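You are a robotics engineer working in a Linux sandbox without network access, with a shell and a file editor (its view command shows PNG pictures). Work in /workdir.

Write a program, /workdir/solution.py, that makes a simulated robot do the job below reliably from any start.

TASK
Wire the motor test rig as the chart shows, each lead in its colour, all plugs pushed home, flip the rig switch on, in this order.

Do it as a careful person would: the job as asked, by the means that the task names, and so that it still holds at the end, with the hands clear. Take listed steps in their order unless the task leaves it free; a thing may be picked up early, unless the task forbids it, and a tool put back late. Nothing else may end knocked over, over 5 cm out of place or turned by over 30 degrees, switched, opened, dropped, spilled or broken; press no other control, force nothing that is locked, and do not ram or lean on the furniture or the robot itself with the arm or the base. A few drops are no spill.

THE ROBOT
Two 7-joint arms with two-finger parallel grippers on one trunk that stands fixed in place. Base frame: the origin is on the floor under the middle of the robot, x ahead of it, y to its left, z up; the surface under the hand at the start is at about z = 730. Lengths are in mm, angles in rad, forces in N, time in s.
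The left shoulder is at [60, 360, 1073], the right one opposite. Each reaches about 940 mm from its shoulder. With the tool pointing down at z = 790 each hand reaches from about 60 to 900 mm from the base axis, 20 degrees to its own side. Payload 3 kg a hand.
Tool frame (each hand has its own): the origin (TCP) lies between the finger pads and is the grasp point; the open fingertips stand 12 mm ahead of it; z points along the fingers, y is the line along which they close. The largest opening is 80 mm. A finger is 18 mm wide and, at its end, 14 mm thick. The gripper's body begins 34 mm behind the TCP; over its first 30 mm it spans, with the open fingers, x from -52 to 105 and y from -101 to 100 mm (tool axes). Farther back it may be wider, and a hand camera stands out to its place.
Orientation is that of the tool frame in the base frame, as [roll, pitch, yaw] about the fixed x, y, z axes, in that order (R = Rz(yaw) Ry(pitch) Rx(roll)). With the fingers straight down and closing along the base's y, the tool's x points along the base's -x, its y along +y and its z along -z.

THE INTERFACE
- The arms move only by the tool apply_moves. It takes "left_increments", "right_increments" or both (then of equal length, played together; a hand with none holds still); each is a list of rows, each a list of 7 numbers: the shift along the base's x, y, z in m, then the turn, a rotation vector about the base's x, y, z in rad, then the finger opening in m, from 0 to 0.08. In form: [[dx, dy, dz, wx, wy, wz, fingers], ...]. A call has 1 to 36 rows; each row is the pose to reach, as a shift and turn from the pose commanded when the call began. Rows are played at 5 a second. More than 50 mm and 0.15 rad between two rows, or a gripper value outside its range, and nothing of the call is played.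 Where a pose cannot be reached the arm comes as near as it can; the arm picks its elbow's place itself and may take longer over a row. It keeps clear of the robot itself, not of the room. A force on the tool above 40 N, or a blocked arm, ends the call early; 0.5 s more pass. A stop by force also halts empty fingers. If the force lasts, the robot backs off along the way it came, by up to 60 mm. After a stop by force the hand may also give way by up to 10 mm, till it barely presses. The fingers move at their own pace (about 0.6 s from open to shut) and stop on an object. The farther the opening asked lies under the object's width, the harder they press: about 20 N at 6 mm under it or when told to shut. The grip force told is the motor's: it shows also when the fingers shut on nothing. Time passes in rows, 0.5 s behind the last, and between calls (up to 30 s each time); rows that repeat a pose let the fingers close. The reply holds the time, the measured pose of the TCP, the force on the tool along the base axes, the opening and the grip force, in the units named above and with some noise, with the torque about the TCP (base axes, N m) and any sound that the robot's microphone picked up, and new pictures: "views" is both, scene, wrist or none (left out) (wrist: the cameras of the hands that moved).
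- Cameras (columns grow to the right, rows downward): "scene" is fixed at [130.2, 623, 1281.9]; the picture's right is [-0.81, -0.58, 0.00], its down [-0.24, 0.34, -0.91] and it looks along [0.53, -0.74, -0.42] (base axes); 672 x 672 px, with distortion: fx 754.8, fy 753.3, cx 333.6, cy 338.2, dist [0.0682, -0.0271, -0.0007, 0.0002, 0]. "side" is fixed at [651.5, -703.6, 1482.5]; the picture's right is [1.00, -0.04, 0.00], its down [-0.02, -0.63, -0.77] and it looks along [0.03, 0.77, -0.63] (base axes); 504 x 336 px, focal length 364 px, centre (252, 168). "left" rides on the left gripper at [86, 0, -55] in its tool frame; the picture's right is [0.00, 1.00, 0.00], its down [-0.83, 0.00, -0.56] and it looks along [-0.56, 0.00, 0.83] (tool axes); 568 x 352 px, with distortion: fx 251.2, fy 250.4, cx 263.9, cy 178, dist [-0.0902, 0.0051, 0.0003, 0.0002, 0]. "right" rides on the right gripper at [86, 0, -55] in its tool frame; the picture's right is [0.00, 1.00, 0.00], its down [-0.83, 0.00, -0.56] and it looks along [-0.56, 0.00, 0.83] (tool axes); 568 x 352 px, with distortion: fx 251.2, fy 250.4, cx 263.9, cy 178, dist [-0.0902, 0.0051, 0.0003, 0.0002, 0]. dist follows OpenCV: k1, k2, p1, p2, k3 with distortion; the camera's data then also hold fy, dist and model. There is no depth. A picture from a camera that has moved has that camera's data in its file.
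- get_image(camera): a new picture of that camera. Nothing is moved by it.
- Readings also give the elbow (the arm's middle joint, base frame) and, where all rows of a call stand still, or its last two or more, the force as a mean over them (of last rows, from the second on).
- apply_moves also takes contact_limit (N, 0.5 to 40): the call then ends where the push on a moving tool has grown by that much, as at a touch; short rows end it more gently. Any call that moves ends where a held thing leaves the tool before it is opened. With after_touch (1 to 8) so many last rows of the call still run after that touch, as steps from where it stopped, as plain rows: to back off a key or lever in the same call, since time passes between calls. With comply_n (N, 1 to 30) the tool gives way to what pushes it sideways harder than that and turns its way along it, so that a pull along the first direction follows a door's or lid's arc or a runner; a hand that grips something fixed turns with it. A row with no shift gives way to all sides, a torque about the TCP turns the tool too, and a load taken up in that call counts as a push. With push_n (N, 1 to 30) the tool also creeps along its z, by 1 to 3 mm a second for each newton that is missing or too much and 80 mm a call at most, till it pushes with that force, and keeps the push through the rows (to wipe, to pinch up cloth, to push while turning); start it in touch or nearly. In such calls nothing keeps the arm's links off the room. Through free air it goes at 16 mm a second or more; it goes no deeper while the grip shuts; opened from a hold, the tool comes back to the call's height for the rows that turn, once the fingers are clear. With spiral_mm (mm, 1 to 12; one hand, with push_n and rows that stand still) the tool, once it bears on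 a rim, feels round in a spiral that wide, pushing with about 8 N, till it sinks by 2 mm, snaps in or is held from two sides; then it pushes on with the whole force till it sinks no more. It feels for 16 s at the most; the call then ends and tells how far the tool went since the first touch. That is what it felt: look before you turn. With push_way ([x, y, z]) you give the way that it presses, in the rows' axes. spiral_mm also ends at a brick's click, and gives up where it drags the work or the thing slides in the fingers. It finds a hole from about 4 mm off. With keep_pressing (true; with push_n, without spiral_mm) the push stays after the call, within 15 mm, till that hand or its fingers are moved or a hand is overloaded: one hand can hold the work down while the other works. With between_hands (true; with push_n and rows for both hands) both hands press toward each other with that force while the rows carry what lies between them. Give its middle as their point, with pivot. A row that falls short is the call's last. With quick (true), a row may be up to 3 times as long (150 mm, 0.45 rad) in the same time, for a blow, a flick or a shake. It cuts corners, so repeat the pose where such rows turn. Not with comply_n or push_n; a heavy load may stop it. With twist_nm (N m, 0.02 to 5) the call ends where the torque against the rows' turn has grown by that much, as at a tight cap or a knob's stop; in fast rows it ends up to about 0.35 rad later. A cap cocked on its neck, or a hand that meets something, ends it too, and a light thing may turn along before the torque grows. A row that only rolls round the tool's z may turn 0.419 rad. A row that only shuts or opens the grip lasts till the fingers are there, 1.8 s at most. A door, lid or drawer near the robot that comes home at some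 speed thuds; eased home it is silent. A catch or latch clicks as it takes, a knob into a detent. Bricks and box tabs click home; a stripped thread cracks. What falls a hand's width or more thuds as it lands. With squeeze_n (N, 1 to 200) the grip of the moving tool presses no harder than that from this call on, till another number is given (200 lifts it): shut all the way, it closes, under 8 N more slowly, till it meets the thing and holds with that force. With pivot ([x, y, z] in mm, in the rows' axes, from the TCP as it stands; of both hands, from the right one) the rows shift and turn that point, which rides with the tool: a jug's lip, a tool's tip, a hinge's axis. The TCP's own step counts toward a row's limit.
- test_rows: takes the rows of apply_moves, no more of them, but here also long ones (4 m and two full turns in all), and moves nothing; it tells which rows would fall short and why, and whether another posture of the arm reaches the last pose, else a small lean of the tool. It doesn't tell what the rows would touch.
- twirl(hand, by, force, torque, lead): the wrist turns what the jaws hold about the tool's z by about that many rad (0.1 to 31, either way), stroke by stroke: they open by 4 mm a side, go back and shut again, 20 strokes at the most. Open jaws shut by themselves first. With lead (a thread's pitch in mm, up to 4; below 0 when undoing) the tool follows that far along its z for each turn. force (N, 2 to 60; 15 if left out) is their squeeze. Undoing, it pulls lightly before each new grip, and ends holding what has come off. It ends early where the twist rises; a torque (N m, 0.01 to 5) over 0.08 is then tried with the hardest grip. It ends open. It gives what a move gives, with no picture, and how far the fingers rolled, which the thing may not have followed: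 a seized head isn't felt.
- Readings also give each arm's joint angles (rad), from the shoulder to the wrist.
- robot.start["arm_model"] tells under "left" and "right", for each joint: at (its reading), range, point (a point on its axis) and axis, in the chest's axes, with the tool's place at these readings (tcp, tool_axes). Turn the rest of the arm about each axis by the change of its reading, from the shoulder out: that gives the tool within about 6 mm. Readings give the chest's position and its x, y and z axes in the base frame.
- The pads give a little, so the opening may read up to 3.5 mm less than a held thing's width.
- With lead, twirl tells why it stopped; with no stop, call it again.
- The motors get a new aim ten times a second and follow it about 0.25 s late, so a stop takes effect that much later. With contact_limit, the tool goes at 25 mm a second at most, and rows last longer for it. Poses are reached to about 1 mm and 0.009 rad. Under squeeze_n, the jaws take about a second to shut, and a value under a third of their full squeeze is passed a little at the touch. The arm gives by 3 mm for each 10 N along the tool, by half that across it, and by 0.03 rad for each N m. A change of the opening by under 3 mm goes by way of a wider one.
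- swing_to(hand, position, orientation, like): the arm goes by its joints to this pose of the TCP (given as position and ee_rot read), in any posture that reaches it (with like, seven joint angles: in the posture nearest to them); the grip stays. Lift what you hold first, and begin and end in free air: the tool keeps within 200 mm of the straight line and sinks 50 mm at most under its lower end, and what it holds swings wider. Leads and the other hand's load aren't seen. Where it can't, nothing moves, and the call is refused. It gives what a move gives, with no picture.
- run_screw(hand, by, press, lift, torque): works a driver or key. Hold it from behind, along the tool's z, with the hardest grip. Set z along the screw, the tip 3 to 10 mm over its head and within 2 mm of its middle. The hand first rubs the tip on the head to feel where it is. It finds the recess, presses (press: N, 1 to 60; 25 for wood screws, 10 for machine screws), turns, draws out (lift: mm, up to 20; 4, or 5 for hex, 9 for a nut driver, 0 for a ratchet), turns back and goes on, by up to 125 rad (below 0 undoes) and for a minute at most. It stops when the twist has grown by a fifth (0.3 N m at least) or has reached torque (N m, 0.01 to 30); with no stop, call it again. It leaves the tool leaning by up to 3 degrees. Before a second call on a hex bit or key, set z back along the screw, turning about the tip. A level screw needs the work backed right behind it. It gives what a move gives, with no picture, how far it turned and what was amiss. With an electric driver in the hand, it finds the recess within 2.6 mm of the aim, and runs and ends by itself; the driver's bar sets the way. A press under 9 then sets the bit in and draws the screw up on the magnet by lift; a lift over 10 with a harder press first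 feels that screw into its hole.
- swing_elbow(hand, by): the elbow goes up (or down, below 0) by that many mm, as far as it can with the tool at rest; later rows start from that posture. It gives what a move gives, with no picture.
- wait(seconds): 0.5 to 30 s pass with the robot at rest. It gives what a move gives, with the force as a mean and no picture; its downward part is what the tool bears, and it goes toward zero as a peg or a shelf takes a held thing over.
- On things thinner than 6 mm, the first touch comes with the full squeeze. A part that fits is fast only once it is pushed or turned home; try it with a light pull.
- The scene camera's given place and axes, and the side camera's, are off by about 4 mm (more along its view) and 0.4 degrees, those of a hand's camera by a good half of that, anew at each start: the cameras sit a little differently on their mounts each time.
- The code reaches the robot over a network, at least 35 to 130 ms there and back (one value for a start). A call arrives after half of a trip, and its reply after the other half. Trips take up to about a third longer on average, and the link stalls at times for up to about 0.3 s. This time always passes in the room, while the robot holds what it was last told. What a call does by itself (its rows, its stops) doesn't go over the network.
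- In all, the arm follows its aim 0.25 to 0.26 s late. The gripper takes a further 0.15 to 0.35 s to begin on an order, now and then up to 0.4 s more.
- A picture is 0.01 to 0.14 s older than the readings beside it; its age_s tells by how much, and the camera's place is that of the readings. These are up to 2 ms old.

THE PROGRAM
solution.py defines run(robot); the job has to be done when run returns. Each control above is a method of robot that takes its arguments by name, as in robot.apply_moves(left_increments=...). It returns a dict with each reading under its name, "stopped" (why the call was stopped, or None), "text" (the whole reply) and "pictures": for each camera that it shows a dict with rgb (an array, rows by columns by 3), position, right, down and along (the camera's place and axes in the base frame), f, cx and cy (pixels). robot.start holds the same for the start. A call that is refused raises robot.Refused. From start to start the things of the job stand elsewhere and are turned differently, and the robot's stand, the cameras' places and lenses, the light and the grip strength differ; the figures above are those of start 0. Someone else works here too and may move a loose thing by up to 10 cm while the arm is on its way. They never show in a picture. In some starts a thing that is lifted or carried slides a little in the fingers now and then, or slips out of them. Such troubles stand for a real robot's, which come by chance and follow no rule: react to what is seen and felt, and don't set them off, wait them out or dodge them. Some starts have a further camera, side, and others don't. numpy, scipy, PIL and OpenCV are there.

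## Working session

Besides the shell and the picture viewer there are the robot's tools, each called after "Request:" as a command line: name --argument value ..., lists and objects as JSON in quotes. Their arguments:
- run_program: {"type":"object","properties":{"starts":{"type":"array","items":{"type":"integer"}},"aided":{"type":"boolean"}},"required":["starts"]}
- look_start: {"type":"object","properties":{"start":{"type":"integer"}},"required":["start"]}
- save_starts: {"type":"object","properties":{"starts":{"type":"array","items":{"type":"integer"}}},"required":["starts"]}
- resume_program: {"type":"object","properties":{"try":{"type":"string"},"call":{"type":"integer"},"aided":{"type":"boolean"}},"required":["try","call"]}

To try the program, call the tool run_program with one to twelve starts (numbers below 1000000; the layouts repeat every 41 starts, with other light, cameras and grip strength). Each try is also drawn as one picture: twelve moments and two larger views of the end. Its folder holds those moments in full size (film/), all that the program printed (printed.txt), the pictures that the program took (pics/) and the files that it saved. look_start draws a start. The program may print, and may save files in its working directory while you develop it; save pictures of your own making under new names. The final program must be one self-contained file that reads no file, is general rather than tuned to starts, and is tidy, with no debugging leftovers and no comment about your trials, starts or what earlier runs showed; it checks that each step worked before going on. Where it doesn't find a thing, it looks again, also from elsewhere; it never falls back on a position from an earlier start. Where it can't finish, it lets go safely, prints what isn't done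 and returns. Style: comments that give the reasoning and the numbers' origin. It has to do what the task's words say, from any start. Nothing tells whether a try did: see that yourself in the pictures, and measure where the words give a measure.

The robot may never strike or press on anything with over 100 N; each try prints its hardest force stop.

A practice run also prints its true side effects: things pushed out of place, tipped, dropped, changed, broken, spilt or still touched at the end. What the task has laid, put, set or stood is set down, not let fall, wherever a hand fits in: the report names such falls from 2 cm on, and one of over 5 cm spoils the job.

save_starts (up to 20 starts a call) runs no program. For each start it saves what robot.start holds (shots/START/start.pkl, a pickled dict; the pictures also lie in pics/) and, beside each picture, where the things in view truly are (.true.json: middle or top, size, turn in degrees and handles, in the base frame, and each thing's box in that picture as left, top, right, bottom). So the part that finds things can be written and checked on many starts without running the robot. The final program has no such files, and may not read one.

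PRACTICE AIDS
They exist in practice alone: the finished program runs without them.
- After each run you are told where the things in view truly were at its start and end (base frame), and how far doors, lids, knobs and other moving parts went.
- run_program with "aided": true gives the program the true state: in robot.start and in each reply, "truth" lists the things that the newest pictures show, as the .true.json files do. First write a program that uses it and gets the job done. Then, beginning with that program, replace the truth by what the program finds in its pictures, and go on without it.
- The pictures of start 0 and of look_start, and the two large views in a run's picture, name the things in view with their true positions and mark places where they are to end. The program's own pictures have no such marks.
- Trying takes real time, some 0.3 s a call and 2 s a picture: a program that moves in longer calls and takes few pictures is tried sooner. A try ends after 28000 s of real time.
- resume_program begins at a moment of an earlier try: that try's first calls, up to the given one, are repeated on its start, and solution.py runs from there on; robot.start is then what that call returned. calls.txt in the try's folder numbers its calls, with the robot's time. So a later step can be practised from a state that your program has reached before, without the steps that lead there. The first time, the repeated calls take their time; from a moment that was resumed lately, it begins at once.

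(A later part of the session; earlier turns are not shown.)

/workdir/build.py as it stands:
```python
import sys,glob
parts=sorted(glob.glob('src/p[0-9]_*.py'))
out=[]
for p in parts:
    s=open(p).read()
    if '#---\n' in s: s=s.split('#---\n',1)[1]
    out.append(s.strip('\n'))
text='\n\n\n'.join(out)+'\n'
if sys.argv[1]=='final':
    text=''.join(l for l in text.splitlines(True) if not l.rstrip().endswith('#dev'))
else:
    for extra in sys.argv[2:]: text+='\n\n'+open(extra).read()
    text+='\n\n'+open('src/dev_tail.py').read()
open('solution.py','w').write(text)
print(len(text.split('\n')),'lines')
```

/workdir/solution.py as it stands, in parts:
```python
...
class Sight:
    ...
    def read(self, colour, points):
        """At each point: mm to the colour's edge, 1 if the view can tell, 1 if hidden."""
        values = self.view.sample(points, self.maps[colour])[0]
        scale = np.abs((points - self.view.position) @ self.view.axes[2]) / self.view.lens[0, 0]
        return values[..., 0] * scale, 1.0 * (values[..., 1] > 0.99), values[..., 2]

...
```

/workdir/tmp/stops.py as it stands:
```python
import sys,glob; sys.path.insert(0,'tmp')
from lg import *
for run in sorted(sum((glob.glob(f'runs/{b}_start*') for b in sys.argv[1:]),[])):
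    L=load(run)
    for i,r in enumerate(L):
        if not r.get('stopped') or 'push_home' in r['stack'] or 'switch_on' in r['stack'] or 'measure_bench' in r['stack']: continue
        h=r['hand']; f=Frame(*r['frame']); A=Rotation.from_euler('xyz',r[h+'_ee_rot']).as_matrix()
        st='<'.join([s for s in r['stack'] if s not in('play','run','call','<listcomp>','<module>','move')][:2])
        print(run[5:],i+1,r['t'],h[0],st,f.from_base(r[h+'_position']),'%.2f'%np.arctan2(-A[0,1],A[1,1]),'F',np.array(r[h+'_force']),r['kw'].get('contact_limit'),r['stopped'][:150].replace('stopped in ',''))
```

```bash
cd /workdir; sed -i "s/if not r.get('stopped') or/if not r.get('stopped') or ('leave_socket' in r['stack'] and r['kw'].get('contact_limit')==12) or/" tmp/stops.py; python build.py final; python -m py_compile solution.py; grep -n "^# The arms" solution.py; sed -n 1,355p solution.py
```

```text
1718 lines
704:# The arms.  A pose is [X, Y, Z, yaw, tilt] of the TCP in the rig frame.
"""Wire the motor test rig as its chart shows, then switch it on.

The hand cameras do all the looking, since only they come close enough for a 4 mm pin.
 1. The row of sockets gives the rig's place and each camera's mounting error; a touch gives
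    the bench's height; the chart gives the two sockets of each colour.
 2. Lead by lead: it is laid in a lane beside the rig, and each plug is taken, looked at in the
    fingers, and pushed into its socket until it snaps.  Each step begins with a fresh look.
 3. Once all ten plugs are seen to be home, the switch is slid on and the hands are parked.

Choices are made by cost: 0 is a step with room to spare, 1 is one that is likely to fail.
"""
from collections import namedtuple
from contextlib import suppress
from itertools import combinations, product

import cv2
import numpy as np
from scipy import ndimage
from scipy.optimize import least_squares
from scipy.spatial import cKDTree
from scipy.spatial.transform import Rotation

# --------------------------------------------------------------------------------------
# Sizes, in mm.  The rig frame has its origin on the bench under the middle of the socket
# row; X points into the sockets, Y to the left, Z up.  The sizes of the rig, the leads and
# the hand are measured in rectified hand-camera pictures, unless they are marked as given.
# --------------------------------------------------------------------------------------
BENCH_Z = 730.0                 # given, and only a first guess: the sockets refine it
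SOCKET_NAMES = ("battery +", "battery -", "controller +", "controller -",
                "A", "B", "C", "U", "V", "W")
SOCKET_Y = np.array([189.0, 153, 90, 54, 14, -22, -58, -117, -153, -189])
SOCKET_Z = 53.0
SOCKETS = np.c_[np.zeros(10), SOCKET_Y, np.full(10, SOCKET_Z)]
# What a hand must not touch: X from, X to, Y from, Y to, top.
RIG_BLOCKS = ((-10, 85, -230, 232, 8),        # base board
              (0, 72, -214, 216, 76),         # the three housings
              (27, 70, -35, 65, 90),          # heat sink
              (30, 68, -200, -125, 107),      # motor, a lying cylinder
              (35, 63, -200, -125, 113),
              (42, 58, 158, 184, 90),         # switch knob, in either position
              (85, 400, -400, 400, 60),       # the chart, which leans back
              (130, 400, -400, 400, 330))
CHART_X = 250.0                               # about where its row of dots is
KNOB = np.array([50.0, 176.0, 83.0])          # middle of the switch knob when off
KNOB_TRAVEL = 10.0                            # towards -Y, where the housing says ON

PLUG_RADIUS = 5.5
PLUG_BARREL = 21.0              # from the shoulder (the face that meets the socket) backwards
PLUG_LENGTH = 30.0              # barrel and taper
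PIN_LENGTH = 15.0
CABLE_RADIUS = 2.0
CABLE_LENGTH = 305.0
CABLE_STEP = 5.0                # between the points of a traced cable
LEAD_SPAN = 152.0               # from the bend of a lead lying in a U to its barrels' middles
COLOURS = ("red", "black", "yellow", "blue", "green")
# Hue (degrees) and saturation of the leads, with the bench taken as white.
PAINTS = {"red": (2.0, 0.73), "yellow": (47.0, 0.80), "green": (134.0, 0.60), "blue": (222.0, 0.68)}

FINGER_TIP = 12.0               # given: fingertips ahead of the TCP
FINGER_HALF_WIDTH = 9.0         # given
FINGER_THICKNESS = 14.0         # given
CAMERA_IN_TOOL = np.array([86.0, 0.0, -55.0])                           # given
TOOL_DOWN = np.diag([-1.0, 1.0, -1.0])                                  # given
SIDE = {"left": 1.0, "right": -1.0}


class Trouble(Exception):
    """Something that ends the job; the text says what."""


def unit(v):
    return v / np.maximum(np.linalg.norm(v, axis=-1, keepdims=True), 1e-9)


def wrap(angle):
    return (angle + np.pi) % (2 * np.pi) - np.pi


def heading(yaw, pitch=0.0):
    return np.array([np.cos(yaw) * np.cos(pitch), np.sin(yaw) * np.cos(pitch), np.sin(pitch)])


def about_z(yaw):
    return Rotation.from_euler("z", yaw).as_matrix()


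def tool_axes(yaw, tilt):
    """Fingers down, leaning their tips forward by tilt; the camera trails behind the heading."""
    return about_z(yaw) @ Rotation.from_euler("y", -tilt).as_matrix() @ TOOL_DOWN


def ramp(x, low, high):
    return np.clip((x - low) / (high - low), 0.0, 1.0)


def grid(*axes):
    return np.stack(np.meshgrid(*axes, indexing="ij"), -1)


class Frame:
    """An upright frame (origin, yaw) in the base frame."""

    def __init__(self, origin=(0.0, 0.0, 0.0), yaw=0.0):
        self.origin, self.yaw, self.axes = np.array(origin, float), float(yaw), about_z(yaw)

    def to_base(self, points):
        return np.asarray(points, float) @ self.axes.T + self.origin

    def from_base(self, points):
        return (np.asarray(points, float) - self.origin) @ self.axes


# --------------------------------------------------------------------------------------
# Pictures
# --------------------------------------------------------------------------------------
class View:
    """A hand-camera picture, with its camera placed in a chosen frame."""

    def __init__(self, reply, hand):
        picture = reply["pictures"][hand]
        self.hand = hand
        self.rgb = np.asarray(picture["rgb"], np.float32)
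        self.grey = self.rgb.mean(axis=2)
        self.lens = np.array([[picture["f"], 0, picture["cx"]],
                              [0, picture.get("fy", picture["f"]), picture["cy"]], [0, 0, 1.0]])
        self.dist = np.array(picture.get("dist", np.zeros(5)), float)
        u, _, vt = np.linalg.svd(np.array([picture[k] for k in ("right", "down", "along")], float))
        self.told = np.array(picture["position"], float), u @ vt
        self.tool = (np.array(reply[hand + "_position"], float),
                     Rotation.from_euler("xyz", reply[hand + "_ee_rot"]).as_matrix())
        self.opening = reply[hand + "_grip_width"]
        self.place(Frame(), np.zeros(6))
        self.clear = self.off_fingers(margin=3.5)

    def place(self, frame, mount):
        """mount is the camera's error on the hand: shift and turn in the camera's own axes."""
        position, axes = self.told
        self.position = frame.from_base(position + mount[:3] @ axes)
        self.axes = Rotation.from_rotvec(mount[3:]).as_matrix() @ axes @ frame.axes
        self.tcp, self.tcp_axes = frame.from_base(self.tool[0]), frame.axes.T @ self.tool[1]
        return self

    def project(self, points):
        q = (np.asarray(points, float) - self.position) @ self.axes.T
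        depth = np.maximum(q[..., 2], 1e-3)
        # Far outside the picture the lens formula folds back, so it is cut off there.
        x, y = np.clip(q[..., 0] / depth, -1.7, 1.7), np.clip(q[..., 1] / depth, -1.2, 1.2)
        k1, k2, p1, p2, k3 = self.dist
        r2 = x * x + y * y
        radial = 1 + r2 * (k1 + r2 * (k2 + r2 * k3))
        u = x * radial + 2 * p1 * x * y + p2 * (r2 + 2 * x * x)
        v = y * radial + p1 * (r2 + 2 * y * y) + 2 * p2 * x * y
        return np.stack([u * self.lens[0, 0] + self.lens[0, 2],
                         v * self.lens[1, 1] + self.lens[1, 2]], -1)

    def sample(self, points, *images):
        """The images' values where the points appear; 0 outside the picture."""
        pixels = self.project(points).astype(np.float32)
        shape, count = pixels.shape[:-1], pixels.size // 2
        rows = np.resize(pixels, (-(-count // 1024), 1024, 2))      # remap limits its width
        values = [cv2.remap(image, rows, None, cv2.INTER_LINEAR) for image in images]
        return [v.reshape((-1,) + v.shape[2:])[:count].reshape(shape + v.shape[2:])
                for v in values]

    def off_fingers(self, margin):
        """1 where the picture shows the room, 0 where it may show the hand's own fingers."""
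        mask = np.ones(self.grey.shape, np.float32)
        inner = self.opening / 2 - margin
        tip = [(y, z) for y in (inner, inner + FINGER_THICKNESS + 2 * margin)
               for z in (FINGER_TIP + margin, -10)]
        shank = tip[1::2] + [(inner + 9, -25), (inner + 26 + 2 * margin, -25),
                             (inner + 9, -50), (inner + 26 + 2 * margin, -50)]
        for sign in (-1, 1):
            for outline in (tip, shank):
                corners = np.array([(x, sign * y, z) for y, z in outline for x in (-11, 11)])
                pixels = self.project(self.tcp + corners @ self.tcp_axes.T)
                cv2.fillConvexPoly(mask, cv2.convexHull(pixels.round().astype(np.int32)), 0.0)
        mask[[0, -1]] = mask[:, [0, -1]] = 0
        return mask


# --------------------------------------------------------------------------------------
# The rig: found by its row of ten sockets, each a dark hole in a light ring
# --------------------------------------------------------------------------------------
def find_rig(views):
    """A first estimate of the rig frame from distant views, or None."""
    step = 2.0
    xs, ys = np.arange(400, 950, step), np.arange(-600, 600, step)
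    spots = grid(xs, ys, [BENCH_Z + SOCKET_Z])[:, :, 0]
    turn = np.arange(8) * np.pi / 4
    circle = np.c_[np.zeros(8), np.cos(turn), np.sin(turn)]
    likeness = np.zeros(spots.shape[:2], np.float32)
    for view in views:
        light = np.log(view.grey + 10)
        hole, clear = view.sample(spots, light, view.clear)
        ring = np.array([view.sample(spots + 5.3 * c, light)[0] for c in circle])
        wall = np.array([view.sample(spots + 11 * c, light)[0] for c in circle[[0, 4, 5, 6, 7]]])
        # A ring is lighter than its hole all the way round, and no darker than the housing.
        contrast = np.sort(ring, axis=0)[1] - hole + np.minimum(ring.mean(0) - wall.mean(0), 0)
        likeness = np.maximum(likeness, np.clip(contrast, 0, 0.25) / 0.25 * (clear > 0.99))
    likeness = ndimage.maximum_filter(likeness, (5, 3))
    best = (0.0, None)
    for yaw in np.arange(-0.5, 0.501, 0.01):
        def row_sum(offsets):
            shifts = np.round(np.outer(offsets, [-np.sin(yaw), np.cos(yaw)]) / step).astype(int)
            return sum(np.roll(likeness, -s, (0, 1)) for s in shifts)
        # Print and fins answer everywhere; sockets answer only at their own spacing.
        score = row_sum(SOCKET_Y) - row_sum((SOCKET_Y[1:] + SOCKET_Y[:-1]) / 2)
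        score = ndimage.gaussian_filter(score, 1.0)
        i, j = np.unravel_index(score.argmax(), score.shape)
        if score[i, j] > best[0]:
            best = (score[i, j], Frame((xs[i], ys[j], BENCH_Z), yaw))
    return best[1] if best[0] > 4.0 else None


def find_sockets(view, reach):
    """{socket number: pixel} for the empty sockets seen within reach mm of where they belong."""
    step, radius = 0.25, 9.0              # the ring ends at 7.5 mm and its label begins at 9.5
    half = int(radius / step)
    rings = np.hypot(*np.mgrid[-half:half + 1, -half:half + 1]) * step
    bands = [((rings >= r) & (rings < r + 1)).astype(np.float32) for r in np.arange(radius)]
    disc = sum(bands)
    span = np.arange(-(reach + radius), reach + radius + step / 2, step)
    found = {}
    for number, socket in enumerate(SOCKETS):
        patch, clear = view.sample(socket + grid([0.0], span, span)[0], view.grey, view.clear)

        def mean(image, kernel):
            return cv2.matchTemplate(image, kernel / kernel.sum(), cv2.TM_CCORR)
        # The middle is where most of the patch's variance is explained by the radius alone.
        patch = patch - patch.mean()
        means, level = [mean(patch, band) for band in bands], mean(patch, disc)
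        explained = sum(band.sum() * (m - level) ** 2 for band, m in zip(bands, means)) / disc.sum()
        score = explained / (mean(patch * patch, disc) - level ** 2 + 4)
        score *= (means[5] - means[0] > 6) & (mean(clear, disc) > 0.999)
        i, j = np.unravel_index(score.argmax(), score.shape)
        around = score[max(i - 1, 0):i + 2, max(j - 1, 0):j + 2]
        if score[i, j] < 0.7 or around.shape != (3, 3) or around.min() <= 0:
            continue
        peak = [k + (a - c) / (2 * (a - 2 * b + c) - 1e-9)
                for k, (a, b, c) in ((i, around[:, 1]), (j, around[1]))]
        found[number] = view.project(socket + np.r_[0, np.array(peak) * step - reach])
    return found


def fit_rig(views, frame, mounts, bench_z, bench_spread):
    """Fit the rig frame and both cameras' mounting errors to the sockets in all views.

    Views from different hand orientations tell the two apart.  The mounts are held towards
    zero by their given spread, a good half of 4 mm and 0.4 degrees.  Only the height can't
    be told from a camera's error, so it is held towards bench_z.
    Returns the frame, the mounts and how many sightings agree with them for each hand.
    """
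    spread = np.tile([2.5, 2.5, 3.5, 0.005, 0.005, 0.005], 2)
    pixel_noise = 0.3

    def unpack(p):
        errors = p[4:] * spread
        return Frame(p[:3], p[3] / 200), {"left": errors[:6], "right": errors[6:]}

    def misses(p):
        rig, errors = unpack(p)
        return [view.place(rig, errors[view.hand]).project(SOCKETS[k]) - pixel
                for view, k, pixel in sightings]

    def costs(p):
        # The arcsinh keeps a false sighting from pulling at the rest.
        seen = np.arcsinh(np.vstack(misses(p)).ravel() / pixel_noise)
        return np.r_[seen, p[4:], (p[2] - bench_z) / bench_spread]

    p = np.r_[frame.origin, frame.yaw * 200, np.r_[mounts["left"], mounts["right"]] / spread]
    for reach in (12.0, 3.0):
        frame, mounts = unpack(p)
        sightings = []
        for view in views:
            found = find_sockets(view.place(frame, mounts[view.hand]), reach)
            if found:
                sightings.append((view, list(found), np.array(list(found.values()))))
        if not sightings:
            return frame, mounts, dict.fromkeys(SIDE, 0)
        p = least_squares(costs, p).x
    agree = dict.fromkeys(SIDE, 0)
    for (view, _, _), miss in zip(sightings, misses(p)):
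        agree[view.hand] += int((np.linalg.norm(miss, axis=1) < 1.0).sum())
    return (*unpack(p), agree)


# --------------------------------------------------------------------------------------
# Colours and the chart
# --------------------------------------------------------------------------------------
def colour_masks(rgb, white, size):
    """For each lead colour, the share of each pixel that shows it.

    Dividing by white removes exposure and colour cast.  The hand's shadow halves the light,
    so darkness is judged against the picture with all that is under size pixels painted over.
    """
    image = (rgb / np.maximum(white, 1)).astype(np.float32)
    hue, saturation, value = cv2.split(cv2.cvtColor(image, cv2.COLOR_RGB2HSV))
    disc = cv2.getStructuringElement(cv2.MORPH_ELLIPSE, (int(size) | 1,) * 2)
    around = cv2.morphologyEx(cv2.GaussianBlur(value, (0, 0), 0.7), cv2.MORPH_CLOSE, disc)
    shade = value / around.clip(0.1, 1.15)
    masks = {"black": ramp(shade, 0.72, 0.35) * ramp(saturation * shade, 0.22, 0.12)}
    for colour, (own_hue, own_saturation) in PAINTS.items():
        # Wood and cardboard (hue 30 to 36) lie close to yellow, hence its narrow band.
        band = (11.0, 7.0) if colour == "yellow" else (24.0, 14.0)
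        masks[colour] = (ramp(np.abs((hue - own_hue + 180) % 360 - 180), *band)
                         * ramp(saturation / own_saturation, 0.25, 0.85) * ramp(shade, 0.15, 0.3))
    return masks


def depth_inside(mask):
    """For each pixel of a mask, its distance from the edge."""
    return cv2.distanceTransform(mask.astype(np.uint8), cv2.DIST_L2, 5).clip(0, 99)


def read_chart(views):
    """{colour: its two socket numbers} from the chart's row of ten dots, or None.

    The dots stand in the order of the sockets, each in the colour of its lead.  The views
    are from one spot, so they fit together on any plane; a pixel of the mosaic is 1 mm.
    """
    plane = grid([CHART_X], np.arange(330, -330, -1.0), np.arange(70, 280, 1.0))[0]
    samples = [view.sample(plane, view.rgb, view.clear) for view in views]
    weight = sum(clear for _, clear in samples)
    rgb = sum(rgb * clear[..., None] for rgb, clear in samples) / weight.clip(1e-3)[..., None]
    seen = weight > 0.5
    if seen[230:430].mean() < 0.3:
        return None
    paper = np.median(rgb[230:430][seen[230:430]], axis=0)
    dots = []
    for colour, mask in colour_masks(np.where(seen[..., None], rgb, paper), paper, 25).items():
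        depth = cv2.GaussianBlur(depth_inside(mask > 0.4), (0, 0), 1.0)
        peaks, count = ndimage.label((depth == ndimage.maximum_filter(depth, 15)) & (depth > 2.8))
        dots += [(depth[spot], spot, colour)
                 for spot in ndimage.maximum_position(depth, peaks, range(1, count + 1))]
    dots.sort(reverse=True)
    best = (0.0, None)
    for (_, first, _), (_, last, _) in combinations(dots, 2):
        span = np.subtract(last, first)
        if abs(span[0]) < 150 or abs(span[1]) > 0.2 * abs(span[0]):
            continue
        across = unit(np.array([-span[1], span[0]], float))
        row = [dot for dot in dots if abs(np.subtract(dot[1], first) @ across) < 4][:10]
        _, spots, colours = zip(*sorted(row, key=lambda dot: dot[1]))
        wiring = {c: tuple(n for n, k in enumerate(colours) if k == c) for c in COLOURS}
        # The dots are thicker than the lines and letters round them.
        if all(len(pair) == 2 for pair in wiring.values()) and row[-1][0] > best[0]:
            # They are spaced like the sockets, at a scale that drifts if the chart stands askew.
            scale = np.diff(np.array(spots)[:, 0]) / -np.diff(SOCKET_Y)
            if (np.abs(np.diff(scale)) < 0.25 * scale[1:]).all():
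                best = (row[-1][0], wiring)
    return best[1]


# --------------------------------------------------------------------------------------
```

```bash
cd /workdir; sed -n 356,652p solution.py
```

```text
# The leads in space, from several views.  A plug is [X, Y, Z, yaw, pitch] of its barrel's
# middle and the way that its pin points.
# --------------------------------------------------------------------------------------
def plug_way(plug):
    yaw, pitch = plug[..., 3], plug[..., 4]
    return np.stack([np.cos(yaw) * np.cos(pitch), np.sin(yaw) * np.cos(pitch), np.sin(pitch)], -1)


def on_plug(plug, behind):
    """The point on a plug's axis so far behind its shoulder."""
    return plug[..., :3] + plug_way(plug) * (PLUG_BARREL / 2 - behind)


def seated_plug(socket):
    return np.r_[SOCKETS[socket] - [PLUG_BARREL / 2, 0, 0], 0.0, 0.0]


def plug_radius(behind):
    return np.interp(behind, [PLUG_BARREL, PLUG_LENGTH], [PLUG_RADIUS, CABLE_RADIUS + 0.6])


def descend(cost, start, sizes, rounds):
    """Pattern search: cost takes many parameter rows at once; the steps halve when stuck."""
    pattern = grid(*[[0, -1, 1]] * len(start)).reshape(-1, len(start)) * sizes
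    best, value = np.array(start, float), np.inf
    for level in range(rounds):
        for _ in range(4):
            tries = best + pattern / 2 ** level
            values = cost(tries)
            best, value = tries[values.argmin()], values.min()
            if values.argmin() == 0:
                break
    return best, value


def find_bench_edge(views):
    """X of the bench's front edge: where the brightness steps, all along the rig."""
    xs = np.arange(-420, -200, 1.0)
    spots = grid(xs, np.arange(-250, 250, 5.0), [0.0])[:, :, 0]
    steps = np.zeros(len(xs) - 4)
    for view in views:
        light, clear = view.sample(spots, np.log(view.grey + 10), view.clear)
        steps += ((light[4:] - light[:-4]) * (np.minimum(clear[4:], clear[:-4]) > 0.99)).sum(1)
    return xs[np.abs(steps).argmax() + 2]


class Sight:
    """What one view says about each colour: for every pixel the distance to the colour's
    edge (below 0 inside), whether the view can tell, and whether another lead is in front."""

    def __init__(self, view):
        self.view = view
        clear = view.clear
        spots = grid(np.arange(-280, -20, 6.0), np.arange(-250, 300, 6.0), [0.0]).reshape(-1, 3)
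        bench, shown = view.sample(spots, view.rgb, view.clear)
        bench = bench[shown > 0.99] if (shown > 0.99).sum() > 50 else view.rgb.reshape(-1, 3)
        size = view.lens[0, 0] * 26 / max(view.position[2], 80)         # two plugs side by side
        masks = colour_masks(view.rgb, np.median(bench, axis=0), size)
        # Blue and black can't be told from the housings and their shadows.
        off_rig = clear.copy()
        for x0, x1, y0, y1, top in RIG_BLOCKS[1:5]:
            edges = view.project(grid([x0 - 1.0, x1], np.linspace(y0, y1, 15), [0.0, top]))
            cv2.fillConvexPoly(off_rig, cv2.convexHull(edges.reshape(-1, 2).astype(np.int32)), 0.0)
        tells = {c: off_rig if c in ("blue", "black") else clear for c in COLOURS}
        shows = {c: (masks[c] * tells[c] > 0.45).astype(np.uint8) for c in COLOURS}
        # Slivers of shadow beside other leads are not black cable; glints are no holes.
        square = np.ones((3, 3), np.uint8)
        painted = cv2.dilate(sum(shows[c] for c in PAINTS), square)
        shows["black"] = cv2.morphologyEx(shows["black"], cv2.MORPH_CLOSE, square)
        shows["black"] &= cv2.morphologyEx(shows["black"], cv2.MORPH_OPEN, square) | (painted == 0)
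        bridge = cv2.getStructuringElement(cv2.MORPH_ELLIPSE, (int(size * 0.4) | 1,) * 2)
        self.maps = {}
        for colour, own in shows.items():
            foreign = cv2.dilate(sum(shows[c] for c in COLOURS if c != colour), square)
            hidden = (foreign > 0) & (own == 0)
            whole = (own > 0) | (hidden & (cv2.morphologyEx(own, cv2.MORPH_CLOSE, bridge) > 0))
            edge = np.where(whole, 0.5 - depth_inside(whole), depth_inside(~whole) - 0.5)
            self.maps[colour] = np.dstack([edge, tells[colour], hidden]).astype(np.float32)
        lumps = cv2.morphologyEx(shows["black"], cv2.MORPH_OPEN, bridge) > 0
        self.maps["black lumps"] = np.dstack([depth_inside(~lumps) - 0.5, off_rig, 0 * off_rig])

    def read(self, colour, points):
        """At each point: mm to the colour's edge, 1 if the view can tell, 1 if hidden."""
        values = self.view.sample(points, self.maps[colour])[0]
        scale = np.abs((points - self.view.position) @ self.view.axes[2]) / self.view.lens[0, 0]
        return values[..., 0] * scale, 1.0 * (values[..., 1] > 0.99), values[..., 2]

    def plug_misfit(self, colour, plugs):
        """Summed misfit of the plugs' outlines, and the number of points that were in view."""
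        way = plug_way(plugs)[:, None]
        ray = unit(plugs[:, None, :3] - self.view.position)
        side = unit(np.cross(way, ray))
        over = np.cross(way, side)
        over *= -np.sign((over * ray).sum(-1, keepdims=True) * (way * ray).sum(-1, keepdims=True))
        flank = np.array([2.5, 7, 11.5, 16, 20, 24, 27.5])
        rim = np.radians([30, 50, 130, 150])              # the pin hides the middle of the rim
        core = np.array([7.0, 13, 19, 36, 42])            # the last two lie on the cable
        behind = np.r_[flank, flank, np.full(4, 0.5), core]
        radii = plug_radius(flank)
        sideways = np.r_[radii, -radii, PLUG_RADIUS * np.cos(rim), 0 * core]
        upwards = np.r_[0 * flank, 0 * flank, PLUG_RADIUS * np.sin(rim), 0 * core]
        points = (plugs[:, None, :3] + way * (PLUG_BARREL / 2 - behind)[:, None]
                  + side * sideways[:, None] + over * upwards[:, None])
        edge, tells, hidden = self.read(colour, points)
        # Flanks and rim belong on the colour's edge, the core about a radius inside it.
        miss = edge - np.r_[np.zeros(18), -4.8, -4.8, -4.8, -1.0, -1.0]
        miss[:, 18:21] = np.maximum(miss[:, 18:21], 0)
        miss[:, 21:] = np.sign(miss[:, 21:]) * np.maximum(np.abs(miss[:, 21:]) - 1, 0)
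        misfit = miss ** 2 / (miss ** 2 + 1.5 ** 2)
        weight = np.r_[np.ones(14), np.full(4, 2.0), np.ones(5)] * tells
        return (weight * np.minimum(misfit, 1 - 0.6 * hidden)).sum(1), weight.sum(1)


class Lead:
    """A lead as it was last seen.  Its curve begins at a loose end, if it has one."""

    def __init__(self, colour, plugs, curve, seen=slice(None)):
        self.colour, self.plugs, self.curve = colour, plugs, curve
        along = np.arange(-PIN_LENGTH, PLUG_LENGTH, 3.0)[:, None]
        self.ends = np.reshape([on_plug(plug, along) for plug in plugs], (-1, 3))
        self.pins = np.reshape([on_plug(plug, along[:5]) for plug in plugs], (-1, 3))
        self.cable = curve[seen]
        self.points = np.r_[self.ends, self.cable]


def distances(points, others):
    """From each of the points to the nearest of the others."""
    return cKDTree(np.r_[others, np.full((1, others.shape[1]), 1e4)]).query(points)[0]


class Scene:
    """Several sights of the leads, taken while nothing moved, and what is known of the leads."""

    def __init__(self, sights, leads):
        self.sights, self.leads = list(sights), leads

    def gap(self, colour, points):
        """A lower bound on the distance in mm from each point to the lead of that colour."""
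        gap = np.full(points.shape[:-1], -99.0)
        count = np.zeros(points.shape[:-1])
        for sight in self.sights:
            edge, tells, _ = sight.read(colour, points)
            gap, count = np.where(tells > 0, np.maximum(gap, edge), gap), count + tells
        # One view alone can't place anything that is off the bench.
        gap = np.where((count > 1) | ((count == 1) & (points[..., 2] < 12)), gap, 30.0)
        if colour in self.leads:
            # The pins are bare metal, and the bench's seams and edge look like black cable.
            gap = np.minimum(gap, distances(points, self.leads[colour].pins) - CABLE_RADIUS)
            if colour == "black":
                gap = np.maximum(gap, distances(points, self.leads[colour].points) - 50)
                gap = np.minimum(gap, self.gap("black lumps", points))
        return gap

    def lying_over(self, colour, points):
        """The colours of the leads that pass over any of these points of a lead."""
        _, tells, hidden = np.stack([sight.read(colour, points) for sight in self.sights], axis=1)
        beneath = (tells * hidden).sum(0) > 0.6 * np.maximum(tells.sum(0), 1)
        column = points[:, None] + np.outer(np.r_[4, np.arange(16, 60, 4)], [0, 0, 1])
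        # The views can't tell 4 mm of height, but they show which cable hides the other.
        meets = {other: self.gap(other, column) < 0.3 for other in COLOURS if other != colour}
        return {other for other, met in meets.items()
                if (met[:, 0] & beneath).any() or met[:, 1:].any()}

    def plug_misfit(self, colour, plugs):
        """About 0.1 for a true plug, over 0.4 for anything else."""
        sums = np.sum([sight.plug_misfit(colour, plugs) for sight in self.sights], axis=0)
        lowest = plugs[:, 2] - PLUG_RADIUS - PLUG_BARREL / 2 * np.abs(np.sin(plugs[:, 4]))
        # Where the views leave it open, a plug lies flat on the bench.
        resting = 0.05 * np.maximum(-lowest, 0) + 0.015 * np.tanh((plugs[:, 2] - PLUG_RADIUS) / 3)
        return (sums[0] + 5.0) / (sums[1] + 8.0) + resting + 0.03 * np.abs(plugs[:, 4])

    def fit_plug(self, colour, guess):
        return descend(lambda plugs: self.plug_misfit(colour, plugs), guess,
                       [2.0, 2.0, 2.0, 0.16, 0.16], 4)

    def plugs(self, colour, bench_edge, hints=()):
        """[(misfit, plug)] for what looks like loose plugs of a colour, the surest first."""
        spots = grid(np.arange(bench_edge + 8, 110, 2.0), np.arange(-380, 380, 2.0),
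                     [PLUG_RADIUS, 11])
        total, count, bulk = np.zeros((3,) + spots.shape[:-1])
        for sight in self.sights:
            edge, tells, _ = sight.read(colour, spots)
            total, count = total + tells * np.clip(-edge, 0, 5), count + tells
            bulk += tells * (edge < -13)                # thicker than two plugs side by side
        thickness = total / np.maximum(count, 1) * (count > 1)
        thickness[(spots[..., 0] > -10) & (np.abs(spots[..., 1]) < 230)] = 0        # the rig
        thickness[ndimage.maximum_filter(bulk > 0.5 * count, (17, 17, 1))] = 0
        # Beads and blocks on the bench are as thick, so many spots get a rough trial first.
        rough = []
        while len(rough) < 30 and thickness.max() > 2.8:
            spot = spots[np.unravel_index(thickness.argmax(), thickness.shape)]
            thickness[np.linalg.norm(spots - spot, axis=-1) < 10] = 0
            tries = np.array([np.r_[spot + along * heading(yaw), yaw, 0]
                              for along in range(-8, 9, 2)
                              for yaw in np.arange(-np.pi, np.pi, np.pi / 18)])
            misfit = self.plug_misfit(colour, tries)
            first = tries[misfit.argmin()]
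            turned = np.abs(wrap(tries[:, 3] - first[3])) > 2
            rough.append((misfit.min(), first, tries[turned][misfit[turned].argmin()]))
        rough.sort(key=lambda trial: trial[0])
        guesses = list(hints) + [guess for trial in rough[:6] for guess in trial[1:]]
        found = []
        for plug, misfit in sorted((self.fit_plug(colour, g) for g in guesses), key=lambda f: f[1]):
            views = sum(sight.read(colour, plug[None, :3])[1][0] for sight in self.sights)
            at_socket = np.linalg.norm(SOCKETS - on_plug(plug, 0), axis=1).min() < 20
            if (misfit < 0.4 and views > 1 and not at_socket
                    and all(np.linalg.norm(plug[:3] - other[:3]) > 9 for _, other in found)):
                found.append((misfit, np.r_[plug[:3], wrap(plug[3]), plug[4]]))
        return found

    def lead(self, colour, bench_edge, sockets):
        """The lead of a colour, or None; the sockets are those that hold an end of it."""
        ends = [(0.15, seated_plug(socket)) for socket in sockets]
        hidden = (0.65, None)           # a plug that isn't to be seen is worse than any that is
        hints = list(self.leads[colour].plugs) if colour in self.leads else []
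        if len(sockets) == 2:
            pairs = [ends]
        elif sockets:
            # The cable also leads to a plug that doesn't lie on the bench.
            curve, _ = self.trace(colour, ends[0][1])
            x, y, z = way = unit(curve[-1] - curve[-4])
            hints.append(np.r_[curve[-1] + way * (PLUG_LENGTH - PLUG_BARREL / 2),
                               np.arctan2(y, x), np.arcsin(z)])
            pairs = product(self.plugs(colour, bench_edge, hints)[:2] + [hidden], ends)
        else:
            pairs = combinations(self.plugs(colour, bench_edge, hints)[:3] + [hidden], 2)
        least_doubt, lead = 1.25, None
        for (misfit, plug), (other_misfit, other) in pairs:
            if misfit + other_misfit + 0.2 > least_doubt:
                continue
            if plug is None:
                curve, cable_misfit = self.trace(colour, other)
                curve = curve[::-1]
            else:
                curve, cable_misfit = self.trace(colour, plug, other)
            # Two clear plugs are proof enough, even if much of the cable is out of sight.
            doubt = misfit + other_misfit + 0.25 * min(cable_misfit, 2.6)
            if doubt < least_doubt:
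                loose = [p for p in (plug, other)[:2 - len(sockets)] if p is not None]
                seen = self.cable_misfit(colour, curve) < 3
                least_doubt, lead = doubt, Lead(colour, loose, curve, seen)
        return lead

    def plug_gap(self, colour, socket):
        """How many mm a plug of the colour stands out of the socket, or None if there is none."""
        gaps = np.arange(-2, PIN_LENGTH, 0.25)
        shifts = grid(-gaps, [-0.6, 0, 0.6], [0.0], [0.0], [0.0]).reshape(-1, 5)
        misfit = self.plug_misfit(colour, seated_plug(socket) + shifts)
        return gaps[misfit.argmin() // 3] if misfit.min() < 0.42 else None

    def cable_misfit(self, colour, points):
        """mm by which the points miss the middle of a cable, on average over the views."""
        total, count = np.full(len(points), 1.0), np.full(len(points), 0.5)
        for sight in self.sights:
            edge, tells, hidden = sight.read(colour, points)
            miss = np.minimum(np.clip(edge + CABLE_RADIUS, 0, 6), 6 - 4.2 * hidden)
            total, count = total + tells * miss, count + tells
        return total / count

    def trace(self, colour, plug, end=None):
        """The cable from a plug on, as points 5 mm apart, and its mean misfit.

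        A beam search over smooth curves of the cable's length; with end, the other plug.
        """
        step, width = CABLE_STEP, 250
        # Each step goes straight on or bends to some side, at the most to a radius of 12 mm.
        bend, turn = np.array([(angle, 2 * np.pi * n / count)
                               for angle, count in ((0, 1), (0.11, 6), (0.24, 10), (0.42, 12))
                               for n in range(count)]).T[..., None]
        curves, ways = on_plug(plug, PLUG_LENGTH)[None, None], -plug_way(plug)[None]
        costs, best = np.zeros(1), (np.inf, None)
        for count in range(1, int(CABLE_LENGTH / step) + (4 if end is not None else 1)):
            level = unit(np.cross(ways, [0.01, 0.02, 1.0]))[:, None]
            aside = level * np.cos(turn) + np.cross(ways[:, None], level) * np.sin(turn)
            ways = (ways[:, None] * np.cos(bend) + aside * np.sin(bend)).reshape(-1, 3)
            parents = np.repeat(np.arange(len(curves)), len(bend))
            points = curves[parents, -1] + step * ways
            costs = (costs[:, None] + 5 * bend.T ** 2).ravel() + self.cable_misfit(colour, points)
            # Bends cost a little; so does height, as the views can't always tell it.
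            costs += 0.15 * np.tanh((points[:, 2] - CABLE_RADIUS) / 5)
            costs += np.maximum(1.5 - points[:, 2], 0)                  # not through the bench
            if end is not None:
                # No curve may stray farther from its end than the rest of the cable reaches.
                left = np.linalg.norm(points - on_plug(end, PLUG_LENGTH), axis=1)
                costs += 0.3 * np.maximum(left - (CABLE_LENGTH + 20 - count * step), 0)
            order = np.argsort(costs)[:12 * width]
            cells = np.c_[points[order] / 1.5, ways[order] / 0.3].round()      # keeps the beam wide
            keep = order[np.sort(np.unique(cells, axis=0, return_index=True)[1])[:width]]
            curves = np.concatenate([curves[parents[keep]], points[keep, None]], axis=1)
            ways, costs = ways[keep], costs[keep]
            if end is not None and count * step > CABLE_LENGTH - 25:
                means = (costs + left[keep]) / count
                best = min(best, (means.min(), curves[means.argmin()]), key=lambda b: b[0])
        return (best[1], best[0]) if end is not None else (curves[0], costs[0] / count)


def held_plug(view, colour, guess):
```

```bash
cd /workdir; grep -n "#dev\|print(\|open(\|pickle\|truth" solution.py; awk 'length>100' solution.py | wc -l; python -m pyflakes solution.py 2>&1 | head; python - <<'E'
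import ast,re
s=open('/workdir/solution.py').read()
t=ast.parse(s)
names=[n.name for n in ast.walk(t) if isinstance(n,(ast.FunctionDef,ast.ClassDef))]
names+=[x.id for n in t.body if isinstance(n,ast.Assign) for tg in n.targets for x in ast.walk(tg) if isinstance(x,ast.Name)]
print([n for n in names if len(re.findall(r'\b'+n+r'\b',s))<2])
print(re.findall(r'.*\b(?:[Ss]tart \d|trial|runs?\b|earlier).*',s))
E
md5sum solution.py; cp solution.py tmp/final_a.py
```

```text
1716:            print("Stopped:", trouble)
1717:    print(job.report())
0
python3.13: No module named pyflakes
['run']
['        # Beads and blocks on the bench are as thick, so many spots get a rough trial first.', '        rough.sort(key=lambda trial: trial[0])', '        guesses = list(hints) + [guess for trial in rough[:6] for guess in trial[1:]]', 'def run(robot):']
dfd52ef37c61dcd18a622f654e28e28d  solution.py
```

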